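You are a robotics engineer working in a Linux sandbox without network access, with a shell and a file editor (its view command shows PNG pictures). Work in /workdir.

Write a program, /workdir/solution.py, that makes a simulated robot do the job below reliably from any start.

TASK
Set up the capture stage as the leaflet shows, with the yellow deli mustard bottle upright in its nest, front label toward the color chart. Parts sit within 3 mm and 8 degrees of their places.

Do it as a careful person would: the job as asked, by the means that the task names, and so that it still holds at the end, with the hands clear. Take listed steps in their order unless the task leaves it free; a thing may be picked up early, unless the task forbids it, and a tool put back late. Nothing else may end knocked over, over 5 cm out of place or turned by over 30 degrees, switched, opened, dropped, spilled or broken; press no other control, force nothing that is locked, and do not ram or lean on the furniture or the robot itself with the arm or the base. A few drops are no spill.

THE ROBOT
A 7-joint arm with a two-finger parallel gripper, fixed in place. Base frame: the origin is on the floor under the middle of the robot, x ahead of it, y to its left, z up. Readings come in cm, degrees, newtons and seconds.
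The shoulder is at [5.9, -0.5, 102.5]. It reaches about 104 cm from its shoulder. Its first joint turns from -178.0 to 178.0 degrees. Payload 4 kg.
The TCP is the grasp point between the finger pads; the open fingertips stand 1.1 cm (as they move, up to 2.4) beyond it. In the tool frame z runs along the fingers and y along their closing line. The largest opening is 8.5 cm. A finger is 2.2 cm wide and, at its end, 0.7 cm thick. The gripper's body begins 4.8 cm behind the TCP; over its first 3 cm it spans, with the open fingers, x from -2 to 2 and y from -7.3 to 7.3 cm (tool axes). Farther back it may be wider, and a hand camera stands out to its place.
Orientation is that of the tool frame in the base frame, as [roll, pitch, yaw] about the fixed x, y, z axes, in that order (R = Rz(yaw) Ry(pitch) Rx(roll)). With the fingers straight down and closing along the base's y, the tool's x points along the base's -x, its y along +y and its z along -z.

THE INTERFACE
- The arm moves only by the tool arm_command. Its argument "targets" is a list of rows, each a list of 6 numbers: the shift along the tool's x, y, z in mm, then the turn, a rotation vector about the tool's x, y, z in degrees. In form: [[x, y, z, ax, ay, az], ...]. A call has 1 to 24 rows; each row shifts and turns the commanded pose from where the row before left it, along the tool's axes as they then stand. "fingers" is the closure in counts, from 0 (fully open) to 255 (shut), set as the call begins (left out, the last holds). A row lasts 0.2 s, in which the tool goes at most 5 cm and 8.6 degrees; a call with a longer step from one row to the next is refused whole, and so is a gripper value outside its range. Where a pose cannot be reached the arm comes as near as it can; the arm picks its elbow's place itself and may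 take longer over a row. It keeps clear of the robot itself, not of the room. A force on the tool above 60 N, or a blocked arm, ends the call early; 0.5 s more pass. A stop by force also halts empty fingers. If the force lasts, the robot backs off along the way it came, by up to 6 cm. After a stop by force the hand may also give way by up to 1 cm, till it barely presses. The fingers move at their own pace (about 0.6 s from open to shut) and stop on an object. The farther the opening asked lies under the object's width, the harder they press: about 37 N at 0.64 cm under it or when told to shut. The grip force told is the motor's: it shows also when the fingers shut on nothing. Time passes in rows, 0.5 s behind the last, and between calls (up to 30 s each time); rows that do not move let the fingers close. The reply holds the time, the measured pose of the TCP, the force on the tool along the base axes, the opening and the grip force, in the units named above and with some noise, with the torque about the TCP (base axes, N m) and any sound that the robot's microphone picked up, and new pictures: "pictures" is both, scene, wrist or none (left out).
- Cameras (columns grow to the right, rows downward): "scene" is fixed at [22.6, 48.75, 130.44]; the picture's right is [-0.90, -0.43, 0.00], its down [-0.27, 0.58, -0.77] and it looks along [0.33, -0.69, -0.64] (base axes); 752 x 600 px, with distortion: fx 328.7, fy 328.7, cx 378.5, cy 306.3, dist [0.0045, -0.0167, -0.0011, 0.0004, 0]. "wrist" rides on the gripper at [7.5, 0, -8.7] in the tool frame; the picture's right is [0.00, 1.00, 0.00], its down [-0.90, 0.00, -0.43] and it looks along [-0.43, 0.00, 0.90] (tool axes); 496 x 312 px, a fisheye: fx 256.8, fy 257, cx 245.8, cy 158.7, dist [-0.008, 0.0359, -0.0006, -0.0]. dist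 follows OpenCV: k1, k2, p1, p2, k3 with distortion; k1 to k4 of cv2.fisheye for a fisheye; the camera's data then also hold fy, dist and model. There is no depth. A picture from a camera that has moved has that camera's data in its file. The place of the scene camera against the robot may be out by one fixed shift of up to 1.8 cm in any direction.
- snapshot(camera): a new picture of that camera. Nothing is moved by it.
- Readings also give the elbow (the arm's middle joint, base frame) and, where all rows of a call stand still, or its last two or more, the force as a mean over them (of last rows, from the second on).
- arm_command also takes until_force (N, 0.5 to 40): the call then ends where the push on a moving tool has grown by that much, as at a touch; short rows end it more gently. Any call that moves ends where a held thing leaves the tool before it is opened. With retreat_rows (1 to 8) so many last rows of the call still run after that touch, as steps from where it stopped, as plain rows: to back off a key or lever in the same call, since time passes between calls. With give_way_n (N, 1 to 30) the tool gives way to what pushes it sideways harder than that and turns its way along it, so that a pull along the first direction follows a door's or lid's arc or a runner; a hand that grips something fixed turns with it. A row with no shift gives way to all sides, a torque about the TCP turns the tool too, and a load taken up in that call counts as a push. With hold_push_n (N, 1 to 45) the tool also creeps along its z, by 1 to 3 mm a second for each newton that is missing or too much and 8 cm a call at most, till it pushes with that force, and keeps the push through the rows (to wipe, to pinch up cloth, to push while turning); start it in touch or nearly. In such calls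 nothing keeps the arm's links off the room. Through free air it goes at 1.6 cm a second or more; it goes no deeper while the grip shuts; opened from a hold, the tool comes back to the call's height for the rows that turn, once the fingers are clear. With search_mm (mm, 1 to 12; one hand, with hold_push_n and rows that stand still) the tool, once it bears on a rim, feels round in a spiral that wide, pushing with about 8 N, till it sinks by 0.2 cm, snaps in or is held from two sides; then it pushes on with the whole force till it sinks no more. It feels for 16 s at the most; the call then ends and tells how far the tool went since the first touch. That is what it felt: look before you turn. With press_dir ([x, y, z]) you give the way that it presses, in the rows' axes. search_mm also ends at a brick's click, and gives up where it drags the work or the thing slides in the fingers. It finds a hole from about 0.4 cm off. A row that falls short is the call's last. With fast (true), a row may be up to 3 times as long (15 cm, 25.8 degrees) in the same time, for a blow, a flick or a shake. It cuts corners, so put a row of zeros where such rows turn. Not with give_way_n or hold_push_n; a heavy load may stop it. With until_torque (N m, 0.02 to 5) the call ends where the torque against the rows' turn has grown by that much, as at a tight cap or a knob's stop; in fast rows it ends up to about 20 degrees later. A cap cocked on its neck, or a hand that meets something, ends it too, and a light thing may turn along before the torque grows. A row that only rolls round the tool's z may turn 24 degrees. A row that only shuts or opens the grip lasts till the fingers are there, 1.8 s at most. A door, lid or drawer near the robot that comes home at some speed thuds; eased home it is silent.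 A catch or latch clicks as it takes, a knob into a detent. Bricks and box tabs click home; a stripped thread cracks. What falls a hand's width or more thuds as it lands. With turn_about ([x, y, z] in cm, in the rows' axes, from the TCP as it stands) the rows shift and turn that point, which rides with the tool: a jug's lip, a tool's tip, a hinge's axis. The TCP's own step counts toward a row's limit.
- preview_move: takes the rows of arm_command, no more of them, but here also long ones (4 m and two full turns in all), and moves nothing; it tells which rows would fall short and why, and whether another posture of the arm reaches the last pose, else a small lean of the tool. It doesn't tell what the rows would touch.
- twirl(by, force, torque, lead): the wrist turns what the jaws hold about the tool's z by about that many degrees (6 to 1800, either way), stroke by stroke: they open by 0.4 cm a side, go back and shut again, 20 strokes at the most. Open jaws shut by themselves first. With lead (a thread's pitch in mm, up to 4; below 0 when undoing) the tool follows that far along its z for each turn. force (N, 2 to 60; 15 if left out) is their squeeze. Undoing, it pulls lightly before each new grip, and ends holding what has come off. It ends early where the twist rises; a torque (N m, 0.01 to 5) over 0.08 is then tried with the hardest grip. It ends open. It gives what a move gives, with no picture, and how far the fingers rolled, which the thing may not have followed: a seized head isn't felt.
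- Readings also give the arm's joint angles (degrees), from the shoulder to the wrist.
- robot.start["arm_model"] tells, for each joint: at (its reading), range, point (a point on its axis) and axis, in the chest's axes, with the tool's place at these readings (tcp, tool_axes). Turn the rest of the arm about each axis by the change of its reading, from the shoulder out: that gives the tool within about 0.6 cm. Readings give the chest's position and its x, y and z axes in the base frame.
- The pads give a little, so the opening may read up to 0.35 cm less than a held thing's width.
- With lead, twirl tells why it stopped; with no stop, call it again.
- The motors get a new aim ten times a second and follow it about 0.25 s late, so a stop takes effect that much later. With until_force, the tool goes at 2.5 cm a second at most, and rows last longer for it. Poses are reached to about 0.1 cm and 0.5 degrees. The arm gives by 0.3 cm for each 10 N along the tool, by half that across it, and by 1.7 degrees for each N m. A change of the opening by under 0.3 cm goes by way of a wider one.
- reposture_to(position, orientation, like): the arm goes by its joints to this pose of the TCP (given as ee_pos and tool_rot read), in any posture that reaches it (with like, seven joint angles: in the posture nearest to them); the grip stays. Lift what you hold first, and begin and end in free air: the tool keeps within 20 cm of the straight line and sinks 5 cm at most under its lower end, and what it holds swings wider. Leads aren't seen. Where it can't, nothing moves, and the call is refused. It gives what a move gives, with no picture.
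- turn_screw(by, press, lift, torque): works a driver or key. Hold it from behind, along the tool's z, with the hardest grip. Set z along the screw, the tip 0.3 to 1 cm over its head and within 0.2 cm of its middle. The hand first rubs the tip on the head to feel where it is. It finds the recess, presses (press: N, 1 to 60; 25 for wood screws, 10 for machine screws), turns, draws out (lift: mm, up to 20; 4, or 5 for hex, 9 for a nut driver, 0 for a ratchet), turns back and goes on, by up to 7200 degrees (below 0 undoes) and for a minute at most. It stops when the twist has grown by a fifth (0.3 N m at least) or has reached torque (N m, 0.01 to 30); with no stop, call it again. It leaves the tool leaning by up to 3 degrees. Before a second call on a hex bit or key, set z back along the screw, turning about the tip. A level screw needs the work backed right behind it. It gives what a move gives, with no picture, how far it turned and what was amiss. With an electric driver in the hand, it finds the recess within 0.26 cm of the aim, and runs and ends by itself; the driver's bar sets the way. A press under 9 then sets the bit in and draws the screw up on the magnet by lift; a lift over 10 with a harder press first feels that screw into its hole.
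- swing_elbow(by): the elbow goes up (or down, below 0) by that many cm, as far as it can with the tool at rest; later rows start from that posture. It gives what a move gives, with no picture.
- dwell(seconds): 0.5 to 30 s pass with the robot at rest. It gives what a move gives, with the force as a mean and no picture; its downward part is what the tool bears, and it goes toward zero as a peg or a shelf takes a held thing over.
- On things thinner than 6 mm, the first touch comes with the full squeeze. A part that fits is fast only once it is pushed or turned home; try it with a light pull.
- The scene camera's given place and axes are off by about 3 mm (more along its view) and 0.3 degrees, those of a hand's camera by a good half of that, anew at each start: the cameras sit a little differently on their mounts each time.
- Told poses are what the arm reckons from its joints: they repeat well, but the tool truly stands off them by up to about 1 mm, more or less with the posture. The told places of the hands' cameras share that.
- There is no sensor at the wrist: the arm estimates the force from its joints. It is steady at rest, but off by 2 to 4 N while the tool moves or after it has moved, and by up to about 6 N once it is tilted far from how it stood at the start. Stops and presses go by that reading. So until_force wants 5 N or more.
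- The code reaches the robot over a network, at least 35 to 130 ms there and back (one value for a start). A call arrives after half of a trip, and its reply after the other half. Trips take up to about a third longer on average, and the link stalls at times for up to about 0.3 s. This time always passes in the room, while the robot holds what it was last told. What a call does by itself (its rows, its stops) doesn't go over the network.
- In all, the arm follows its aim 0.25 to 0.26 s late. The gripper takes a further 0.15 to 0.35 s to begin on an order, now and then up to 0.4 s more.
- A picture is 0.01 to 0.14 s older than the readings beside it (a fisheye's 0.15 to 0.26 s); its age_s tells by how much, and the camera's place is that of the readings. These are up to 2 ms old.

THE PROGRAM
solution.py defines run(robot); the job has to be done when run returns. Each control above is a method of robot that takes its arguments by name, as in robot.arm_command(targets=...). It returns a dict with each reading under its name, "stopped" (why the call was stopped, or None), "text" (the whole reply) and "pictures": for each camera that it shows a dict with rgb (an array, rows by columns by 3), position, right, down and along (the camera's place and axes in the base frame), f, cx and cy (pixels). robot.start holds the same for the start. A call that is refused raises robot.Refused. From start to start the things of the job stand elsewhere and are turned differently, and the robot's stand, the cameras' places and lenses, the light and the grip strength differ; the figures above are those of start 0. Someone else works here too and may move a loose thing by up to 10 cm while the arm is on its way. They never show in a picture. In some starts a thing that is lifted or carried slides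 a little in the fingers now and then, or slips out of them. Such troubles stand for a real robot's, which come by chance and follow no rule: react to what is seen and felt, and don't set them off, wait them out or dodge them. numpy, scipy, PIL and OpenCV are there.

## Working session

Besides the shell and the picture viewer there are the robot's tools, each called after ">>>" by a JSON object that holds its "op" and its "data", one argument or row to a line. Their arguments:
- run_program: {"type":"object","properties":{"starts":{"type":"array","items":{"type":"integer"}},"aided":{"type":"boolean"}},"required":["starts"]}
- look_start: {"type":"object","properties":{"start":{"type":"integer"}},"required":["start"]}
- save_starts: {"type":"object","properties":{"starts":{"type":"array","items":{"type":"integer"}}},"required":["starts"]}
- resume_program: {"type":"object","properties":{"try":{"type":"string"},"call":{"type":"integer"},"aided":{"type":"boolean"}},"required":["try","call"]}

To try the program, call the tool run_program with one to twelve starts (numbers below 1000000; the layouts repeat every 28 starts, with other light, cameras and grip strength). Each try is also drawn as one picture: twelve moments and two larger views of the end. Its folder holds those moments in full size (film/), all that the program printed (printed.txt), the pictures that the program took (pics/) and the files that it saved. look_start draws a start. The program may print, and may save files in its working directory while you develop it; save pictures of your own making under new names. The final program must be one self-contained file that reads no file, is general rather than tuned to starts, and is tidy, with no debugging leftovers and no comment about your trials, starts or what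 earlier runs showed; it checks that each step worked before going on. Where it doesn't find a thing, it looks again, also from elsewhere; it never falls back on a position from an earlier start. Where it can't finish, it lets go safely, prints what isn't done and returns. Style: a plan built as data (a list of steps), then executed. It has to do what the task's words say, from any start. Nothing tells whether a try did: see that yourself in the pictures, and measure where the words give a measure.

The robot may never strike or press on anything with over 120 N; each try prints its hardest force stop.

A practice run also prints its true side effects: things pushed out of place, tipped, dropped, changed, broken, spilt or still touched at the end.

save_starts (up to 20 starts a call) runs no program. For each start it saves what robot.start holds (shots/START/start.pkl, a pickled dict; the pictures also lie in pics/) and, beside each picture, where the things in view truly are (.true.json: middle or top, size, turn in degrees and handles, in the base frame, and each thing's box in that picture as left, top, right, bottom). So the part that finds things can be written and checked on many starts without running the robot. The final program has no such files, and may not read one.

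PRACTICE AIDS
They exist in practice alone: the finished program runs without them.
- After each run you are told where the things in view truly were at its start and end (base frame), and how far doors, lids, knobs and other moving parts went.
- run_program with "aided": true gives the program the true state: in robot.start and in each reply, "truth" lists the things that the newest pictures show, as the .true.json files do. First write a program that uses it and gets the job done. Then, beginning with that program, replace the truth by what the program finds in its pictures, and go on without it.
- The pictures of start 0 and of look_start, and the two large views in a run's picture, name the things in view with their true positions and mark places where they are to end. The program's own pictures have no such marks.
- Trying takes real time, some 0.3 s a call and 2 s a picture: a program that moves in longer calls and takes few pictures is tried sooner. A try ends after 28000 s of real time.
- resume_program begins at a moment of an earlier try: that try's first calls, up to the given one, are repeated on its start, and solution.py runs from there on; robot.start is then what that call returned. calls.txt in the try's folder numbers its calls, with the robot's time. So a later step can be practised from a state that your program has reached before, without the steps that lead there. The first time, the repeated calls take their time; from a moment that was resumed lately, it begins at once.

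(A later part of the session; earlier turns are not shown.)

View /workdir/tmp/a.png

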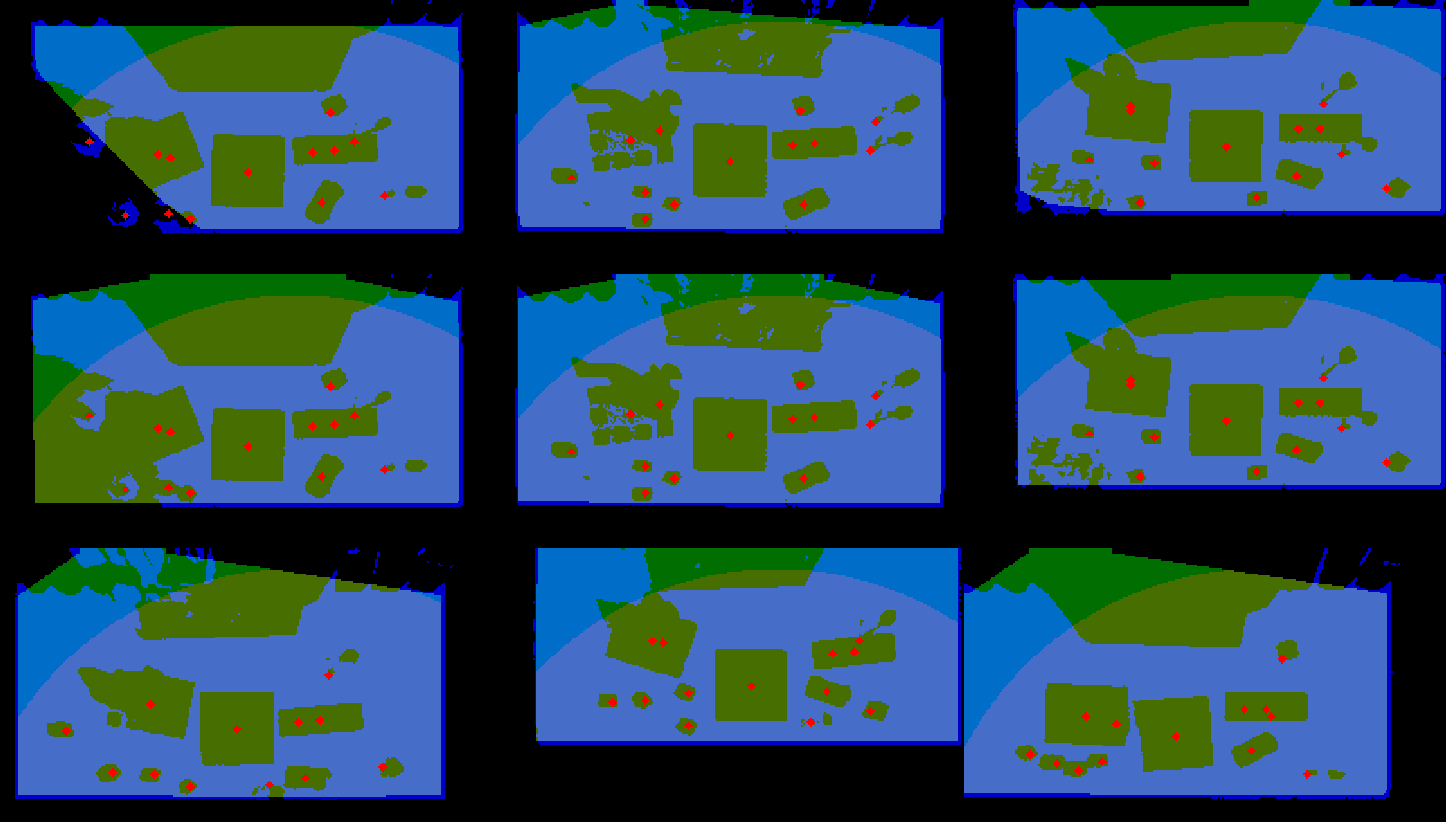

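```bash
cd /workdir && ./build.sh dev && wc -l src/*.py solution.py && cat src/a_geometry.py src/b_things.py
```

```text
   156 src/a_geometry.py
   213 src/b_things.py
   513 src/c_vision.py
   260 src/d_planning.py
    96 src/e_arm.py
   606 src/f_job.py
  1927 solution.py
  3771 total
"""Sets up the capture stage as its leaflet shows. Lengths are in cm; a pose is a 4 x 4 matrix."""
import collections
import functools
import itertools
from dataclasses import dataclass, field, replace

import cv2
import numpy as np
from scipy import ndimage
from scipy.sparse import coo_matrix
from scipy.sparse.csgraph import dijkstra
from scipy.spatial import ConvexHull, KDTree
from scipy.spatial.transform import Rotation

RIGHT, BACK, UP = np.eye(3)


# ---------------------------------------------------------------- geometry

def shift(x=0.0, y=0.0, z=0.0):
    pose = np.eye(4)
    pose[:3, 3] = x, y, z
    return pose


def turn(x=0.0, y=0.0, z=0.0):
    """The pose of a rotation vector in degrees."""
    pose = np.eye(4)
    pose[:3, :3] = cv2.Rodrigues(np.radians([x, y, z], dtype=float))[0]
    return pose


def inverse(pose):
    back = np.eye(4)
    back[:3, :3] = pose[:3, :3].T
    back[:3, 3] = -pose[:3, 3] @ pose[:3, :3]
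    return back


def place(pose, points):
    return np.asarray(points) @ pose[:3, :3].T + pose[:3, 3]


def unit(vectors):
    return vectors / (np.linalg.norm(vectors, axis=-1, keepdims=True) + 1e-12)


def turn_of(pose):
    """The rotation vector of a pose, in degrees."""
    return Rotation.from_matrix(pose[:3, :3]).as_rotvec(degrees=True)


def angle_between(a, b):
    return np.degrees(np.arccos(np.clip(unit(a) @ unit(b), -1, 1)))


def swing_to(a, b):
    """The least turn that brings the direction a to b."""
    return turn(*unit(np.cross(a, b)) * angle_between(a, b))


def about(point, rotation):
    """The rotation, made about this point."""
    return shift(*point) @ rotation @ shift(*-np.asarray(point))


def heading(vector):
    return np.degrees(np.arctan2(vector[1], vector[0]))


def is_tipped(pose):
    return bool(pose[2, 2] < 0.94)


def wrap(degrees):
    return (degrees + 180) % 360 - 180


class Solid:
    """A convex piece of a thing. Of a smooth piece only the thing's outline shows in a picture."""

    def __init__(self, points, colour=None, smooth=False):
        hull = ConvexHull(points)
        self.colour, self.smooth = colour, smooth
        self.corners = hull.points[hull.vertices]
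        self.triangles, self.normals = hull.points[hull.simplices], hull.equations[:, :3]
        _, first, face = np.unique(hull.equations.round(5) + 0.0, axis=0, return_index=True, return_inverse=True)
        self.planes, face = hull.equations[first], face.ravel()
        edges = [(np.delete(hull.simplices[i], k), (face[i], face[j]))
                 for i, beside in enumerate(hull.neighbors) for k, j in enumerate(beside) if face[i] < face[j]]
        self.edge_ends = hull.points[np.array([ends for ends, _ in edges])]
        self.edge_faces = np.array([faces for _, faces in edges])
        self.creased = np.prod(self.planes[self.edge_faces, :3], axis=1).sum(axis=1) < 0.75
        self.middle = (self.corners.min(axis=0) + self.corners.max(axis=0)) / 2
        self.radius = np.linalg.norm(self.corners - self.middle, axis=1).max()

    def distance(self, points):
        """No more than the true distance of each point; below zero inside."""
        return (points @ self.planes[:, :3].T + self.planes[:, 3]).max(axis=-1)

    def blocks(self, eye, points, reach=1.0, grown=0.0):
        """Which of the rays from the eye meet the piece within `reach` times the way to their point."""
        rays = points - eye
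        hit = np.linalg.norm(np.cross(unit(rays), self.middle - eye), axis=1) < self.radius + 2 * grown
        if hit.any():
            slope = rays[hit] @ self.planes[:, :3].T
            slope[abs(slope) < 1e-9] = 1e-9
            when = (grown - self.planes[:, 3] - self.planes[:, :3] @ eye) / slope
            enters = np.where(slope < 0, when, 0).max(axis=1)
            hit[hit] = enters < np.minimum(np.where(slope > 0, when, np.inf).min(axis=1), reach)
        return hit

    def edges(self, eye, spacing):
        """Points on the edges that face the eye, with their directions and whether they bound the piece."""
        facing = (self.planes[:, :3] @ eye + self.planes[:, 3] > 0)[self.edge_faces]
        bounding = facing[:, 0] != facing[:, 1]
        shown = bounding if self.smooth else bounding | (facing[:, 0] & self.creased)
        start, end = self.edge_ends[shown].transpose(1, 0, 2)
        length = np.linalg.norm(end - start, axis=1)
        ends_at = np.cumsum(length)
        along = np.arange(spacing / 2, ends_at[-1] if len(length) else 0, spacing)
        edge = np.searchsorted(ends_at, along)
        direction = unit(end - start)[edge]
        return end[edge] - direction * (ends_at[edge] - along)[:, None], direction, bounding[shown][edge]

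    def surface(self, spacing):
        """Points spread over the faces, with their normals."""
        a, b, c = self.triangles.transpose(1, 0, 2)
        area = np.cumsum(np.linalg.norm(np.cross(b - a, c - a), axis=1) / 2)
        count = max(4, int(area[-1] / spacing ** 2))
        k = np.arange(count) + 0.5
        face = np.searchsorted(area, k * area[-1] / count)
        u, v = (k * 0.7548777 % 1)[:, None], (k * 0.5698403 % 1)[:, None]
        u, v = np.where(u + v > 1, 1 - u, u), np.where(u + v > 1, 1 - v, v)
        return a[face] + u * (b - a)[face] + v * (c - a)[face], self.normals[face]


def box(xs, ys, zs, **look):
    return Solid(list(itertools.product(xs, ys, zs)), **look)


def ring(a, b, z, power=2.0, sides=24):
    """A level superellipse with the half axes a and b."""
    angle = (np.arange(sides) + 0.5) * 2 * np.pi / sides
    c, s = np.cos(angle), np.sin(angle)
    scale = (abs(c) ** power + abs(s) ** power) ** (-1 / power)
    return np.c_[a * scale * c, b * scale * s, np.full(sides, z)]


def lathe(profile, at=(0, 0), **look):
    return Solid(np.vstack([ring(r, r, z) for r, z in profile]) + [*at, 0], **look)


def ball(radius, height, **look):
    angles = np.radians(np.arange(7.5, 180, 15))
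    return lathe(zip(radius * np.sin(angles), height + radius * np.cos(angles)), smooth=True, **look)


# ---------------------------------------------------------------- the things, each with its origin under its middle

TABLE = 74.0
PLATE = 1.4
CUBE_COLOURS = "red", "green", "blue", "orange"
QUARTERS = 0, 90, 180, 270
ANY_WAY = tuple(range(0, 360, 15))
OTHER_FACES = (90, 0, 0), (-90, 0, 0), (0, 90, 0), (0, -90, 0), (0, 180, 0)


@dataclass
class Hold:
    """A way to grip a part: the point of the pads that lies `bite` behind their tips meets its axis at `height`."""
    width: float
    height: float
    bite: float
    floor: float                                   # the pads stay above this height on the upright part
    headings: tuple                                # of the hand's x about the part's axis
    sides: tuple = (0,)                            # shifts of the pads along the part
    cost: float = 0.0
    tip: tuple = (0, 0, 0)                         # all this holds for the part as if it were turned so about its middle


@dataclass(eq=False)
class Thing:
    """A thing's shape and look, and its pose once it is found."""
    name: str
    solids: list
    symmetry: int = 1                              # equal turns about its axis; 0 when it is round
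    prints: list = field(default_factory=list)     # (colour, points, normal): what tells its sides apart
    paints: list = field(default_factory=list)     # the same, for colours that are not those of a whole solid
    lines: np.ndarray = None                       # rows of point, direction, normal and kind: bright 1, dark -1, border 0
    holds: list = field(default_factory=list)
    flips: tuple = ()                              # turns about its middle that only its prints tell apart
    tips: tuple = ()                               # turns from upright to the other ways in which it can lie
    deck: float = 0.0                              # the height of its top, if other things may stand on it
    pose: np.ndarray = None
    lead: float = 0.0                              # how surely its prints have told which way it faces

    def __post_init__(self):
        self.corners = np.vstack([solid.corners for solid in self.solids])
        self.middle = (self.corners.min(axis=0) + self.corners.max(axis=0)) / 2
        self.radius = np.linalg.norm(self.corners - self.middle, axis=1).max()
        self.probes = np.vstack([0.8 * solid.surface(self.radius / 2)[0] + 0.2 * solid.middle for solid in self.solids])
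        centred = (turn(*tip) @ shift(*-self.middle) for tip in self.tips)
        self.lies = [shift(z=-place(pose, self.corners)[:, 2].min()) @ pose for pose in centred]

    def blocks(self, pose, eye, points, reach=1.0, grown=0.0):
        back = inverse(pose)
        eye, points = place(back, eye), place(back, points)
        hit = np.linalg.norm(np.cross(unit(points - eye), self.middle - eye), axis=1) < self.radius + 2 * grown
        if hit.any():
            hit[hit] = np.any([solid.blocks(eye, points[hit], reach, grown) for solid in self.solids], axis=0)
        return hit

    def distance(self, pose, points):
        points = place(inverse(pose), points)
        return np.min([solid.distance(points) for solid in self.solids], axis=0)


def twins(part, pose):
    """The poses in which the part looks the same."""
    return [pose @ turn(z=angle) for angle in (range(0, 360, 360 // part.symmetry) if part.symmetry else ANY_WAY)]


def patch(xs, ys, zs, count=5):
    """A grid of points within a flat rectangle."""
    return np.array(list(itertools.product(*(np.unique(np.linspace(*span, count)) for span in (xs, ys, zs)))))


def strokes(points, direction, normal, kind):
    return np.hstack([points, np.tile([*direction, *normal, kind], (len(points), 1))])


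def square(half, zs, at=(0, 0), **look):
    return box((at[0] - half, at[0] + half), (at[1] - half, at[1] + half), zs, **look)


def make_stage():
    solids = [square(10, (0, PLATE), colour="black"), square(0.9, (PLATE, PLATE + 1.2), (0, -0.5))]
    prints = [("light", patch((-0.3, 0.3), (-9.1, -8.7), (PLATE, PLATE), 2), UP),
              ("light", patch((-2.2, 2.2), (-8.25, -8.25), (PLATE + 1, PLATE + 1)), UP),
              ("light", patch((-2.2, 2.2), (-7.35, -7.35), (PLATE + 1, PLATE + 1)), UP)]
    for side in (-1, 1):
        solids += [square(0.5, (PLATE, PLATE + 1.1), (7.8 * side, y)) for y in (2.0, -7.8)]
        solids += [lathe([(0.4, PLATE), (0.4, PLATE + 1.7)], (7.8 * side, 8.0), smooth=True),
                   box((-2.6, 2.6), (-7.8 + 0.26 * side, -7.8 + 0.66 * side), (PLATE, PLATE + 1)),
                   box((3.28 * side, 3.67 * side), (-8.45, -7.15), (PLATE, PLATE + 1))]
        prints.append(("light", patch((7.6 * side, 8 * side), (1.8, 2.2), (PLATE + 1.1, PLATE + 1.1), 2), UP))
    across, along = np.meshgrid(2.45 * np.arange(-3, 4), 2.45 * (np.arange(-3, 3)[:, None] + [0.25, 0.5, 0.75]))
    points = np.c_[across.ravel(), along.ravel(), np.full(across.size, PLATE)]
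    lines = np.vstack([strokes(points, BACK, UP, 1), strokes(points[:, [1, 0, 2]], RIGHT, UP, 1)])
    return Thing("stage", solids, prints=prints, lines=lines, flips=((0, 0, 90), (0, 0, 180), (0, 0, -90)), deck=PLATE)


def make_riser():
    def block(*levels):
        return Solid(np.vstack([patch((-half, half), (-half, half), (z, z), 2) for half, z in levels]), colour="metal")
    solids = [block((2.28, 0.05), (2.28, 2.9), (2.18, 3)), block((0.9, 3), (0.9, 3.98), (0.73, 4.15))]
    return Thing("riser", solids, 4, holds=[Hold(4.6, 1.6, 1.0, 0.4, QUARTERS)], tips=OTHER_FACES)


def make_nest():
    solids = [box((-5.25, 5.25), (-2.58, 2.58), (0, 1.6), colour="white")]
    rim = np.array([(3.45, 2.79), (4.45, 2.08), (5.08, 0.9), (5.08, -0.9), (4.45, -2.08), (3.45, -2.79)])
    for end, k in itertools.product((-1, 1), range(len(rim) - 1)):
        outer = rim[k:k + 2] * end
        levels = (outer, 1.6), (outer, 3.1), (outer * [0.924, 0.9], 1.6), (outer * [0.924, 0.9], 2.4)
        solids.append(Solid([(*point, z) for points, z in levels for point in points], colour="white", smooth=True))
    return Thing("nest", solids, 2, holds=[Hold(5.2, 0.9, 0.7, 0.2, (0, 180))], tips=OTHER_FACES)


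def make_ball(name, colour):
    solids = [ball(1.9, 7.95, colour=colour), lathe([(0.97, 0), (0.97, 2.9)], colour="black", smooth=True),
              lathe([(0.37, 2.9), (0.37, 6.1)], smooth=True)]
    return Thing(name, solids, 0, holds=[Hold(3.8, 7.95, 1.85, 0, ANY_WAY)], tips=((0, 83.3, 0),))


def make_cube(colour):
    holds = [Hold(3.0, 1.6, 1.0, 0.35, QUARTERS, (0, -0.6, 0.6, -1.2, 1.2)),
             Hold(3.0, 2.2, 0.6, 1.2, QUARTERS, (0, -0.6, 0.6, -1.2, 1.2), cost=1.5),
             Hold(4.2, 1.7, 1.0, 0.5, (45, 135, 225, 315), (0, -0.3, 0.3), cost=2)]
    socket = ring(0.55, 0.55, 0, 8, 12)
    prints = [(f"smooth {colour}", socket + 3 * UP, UP), (f"patterned {colour}", socket, -UP)]
    for side in map(lambda angle: turn(z=angle), QUARTERS):
        prints.append((f"not {colour}", place(side, patch((1.5, 1.5), (-0.5, 0.5), (1.1, 2.1), 3)), side[:3, 0]))
    return Thing(f"{colour} cube", [square(1.475, (0.025, 2.975), colour=colour)], 4, prints, holds=holds,
                 flips=OTHER_FACES, tips=OTHER_FACES)


def make_bottle():
    def body(*levels):
        return Solid(np.vstack([ring(a, b, z, 2.6, 32) for a, b, z in levels]), colour="yellow", smooth=True)
    waist = 4.15, 2.52, 6.2
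    solids = [body((4.04, 2.3, 0), (4.53, 2.75, 0.5), (4.61, 2.8, 1.8), (4.47, 2.72, 3.5), waist),
              body(waist, (4.57, 2.75, 10.3), (4.41, 2.64, 12), (3.96, 2.4, 13.2), (2.95, 1.92, 14.3), (1.9, 1.62, 14.9)),
              lathe([(1.85, 15.1), (1.9, 16.2)], colour="yellow", smooth=True),
              lathe([(1.22, 16.2), (1.24, 16.7), (0.45, 18.6)], colour="yellow", smooth=True)]
    prints = [("not yellow", patch((-1.6, 1.6), (-2.6, -2.6), (6.4, 9.8)), -BACK),
              ("yellow", patch((-1.6, 1.6), (2.6, 2.6), (6.4, 9.8)), BACK)]
    return Thing("bottle", solids, prints=prints, holds=[Hold(3.66, 15.65, 0.7, 14.85, ANY_WAY)],
                 flips=((0, 0, 180),), tips=OTHER_FACES[:2])


def make_chart():
    def face(xs, zs):
        return np.array(list(itertools.product(xs, [-0.2], zs)))
    columns, rows = 1.45 * np.arange(-1.5, 2), 3.0 + 1.2 * np.arange(-1, 2)
    xs, zs = np.add.outer(columns, [-0.45, -0.15, 0.15, 0.45]).ravel(), np.add.outer(rows, [-0.3, 0, 0.3]).ravel()
    lines = np.vstack([strokes(face((-1.45, 0, 1.45), zs), UP, -BACK, -1), strokes(face(xs, (2.4, 3.6)), RIGHT, -BACK, -1),
                       strokes(face((-2.82, 2.82), zs[3:]), UP, -BACK, 0), strokes(face(xs[:12], [1.26]), RIGHT, -BACK, 0)])
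    paints = [("colourful", np.vstack([face(xs[1::2], zs[3:6]), face(xs[[5, 6, 13, 14]], zs[6:])]), -BACK),
              ("grey", face(xs[:12:2], zs[:3]), -BACK),
              ("blank", patch((-2.6, 2.6), (0.2, 0.2), (0.9, 4.1), 6), BACK)]
    return Thing("chart", [box((-3.16, 3.16), (-0.2, 0.2), (0.03, 4.97), colour="ink")], prints=paints, paints=paints, lines=lines,
                 holds=[Hold(6.4, 3.4, 1.3, 1.6, (90, 270), (0, -0.5, 0.5)),
                        *(Hold(6.4, height, 1.0, 0.3, (90, 270), cost=2) for height in (1.3, 2.2)),
                        *(Hold(5.0, height, 1.0, -np.inf, (90, 270), cost=3, tip=(0, 90, 0)) for height in (1, 2.5, 4))],
                 flips=((0, 0, 180), (0, 180, 0), (180, 0, 0)), tips=OTHER_FACES)


def make_rest():
    return Thing("parts rest", [box((-11, 11), (-3.5, 3.5), (0, 0.9), colour="wood")], 2, deck=0.9)


def make_board():
    markers = np.array([(x, y, 0.4) for x in (-9, -3, 3, 9) for y in (-5.95, 0, 5.95) if y or abs(x) > 3])
    sides = [turn(z=angle) for angle in QUARTERS]
    lines = [strokes(marker + place(side, patch((-0.9, 0.9), (1.55, 1.55), (0, 0), 3)), side[:3, 0], UP, 0)
             for marker in markers for side in sides]
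    paints = [("busy", np.vstack([marker + patch((-0.9, 0.9), (-0.9, 0.9), (0, 0), 2) for marker in markers]), UP)]
    return Thing("marker board", [box((-11, 11), (-8, 8), (0, 0.4), colour="plain")], 2, [], paints, np.vstack(lines), deck=0.4)


def make_leaflet():
    def prism(outline, **look):
        return Solid([(x, y, z) for x in (-21, 21) for y, z in outline], smooth=True, **look)
    return Thing("leaflet", [prism([(0, 0), (3.06, 6), (18, 6), (19.3, 0)], colour="plain"),
                             prism([(3.06, 6), (13.5, 26.5), (18, 6)])])


@functools.lru_cache
def make_hand(opening, with_camera=True):
    """The gripper and the wrist behind it, in the tool frame."""
    inward, drop = (8.5 - opening) / 2, finger_drop(opening)
    solids = [box((-3, 3), (-3.75, 3.75), (-10, -7.5)), box((-1.5, 1.5), (-2, 2), (-7.5, -4.9)),
              lathe([(3.8, -9.9), (4.6, -17), (4.6, -26)]), lathe([(4.6, -26), (7, -29), (7, -36)]),
              box((-5.4, -3.2), (-1.7, 1.7), (-12, -8.3)),
              box((3.5, 7.3), (-4.5, 4.5), (-16.5, -13.5))]
    if with_camera:
        solids.append(Solid([*place(LENS, patch((-1.4, 1.4), (-1.4, 1.4), (-2.6, 0.1), 2)), (3.7, 0, -12.5)]))
    for side in (-1, 1):
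        def link(half, outline):
            return Solid([(x, side * y, z) for x in (-half, half) for y, z in outline])
        pad, joint = opening / 2, (6.82 - inward, drop - 4.0)
        solids += [link(1.1, [(pad, drop + 1.1), (pad + 0.75, drop + 1.1), (pad + 1.3, drop + 0.45),
                              (pad + 1.3, drop - 2.64), (pad, drop - 2.64)]),
                   link(1.95, [(0.8, -7.4), (1.8, -8.2), (pad + 1.35, drop - 3.6), (pad + 1.2, drop - 2.8),
                               (pad + 0.3, drop - 2.8)]),
                   link(1.4, [(pad + 1.3, drop - 1.8), (joint[0] + 0.45, joint[1] + 0.5), (joint[0] + 0.65, joint[1] - 0.2),
                              (6.85 - 0.2 * inward, 0.5 * inward - 9), (3, -9), (pad + 0.8, drop - 3.3)])]
    return Thing("hand", solids)


def finger_drop(opening):
    """How far the fingers advance as they close."""
    return np.sqrt(5.75 ** 2 - (opening / 2 - 0.55) ** 2) - 4.4


DOWN = turn(x=180)
LENS = shift(7.53, 0, -8.65) @ turn(y=-25.5) @ turn(z=90)
```

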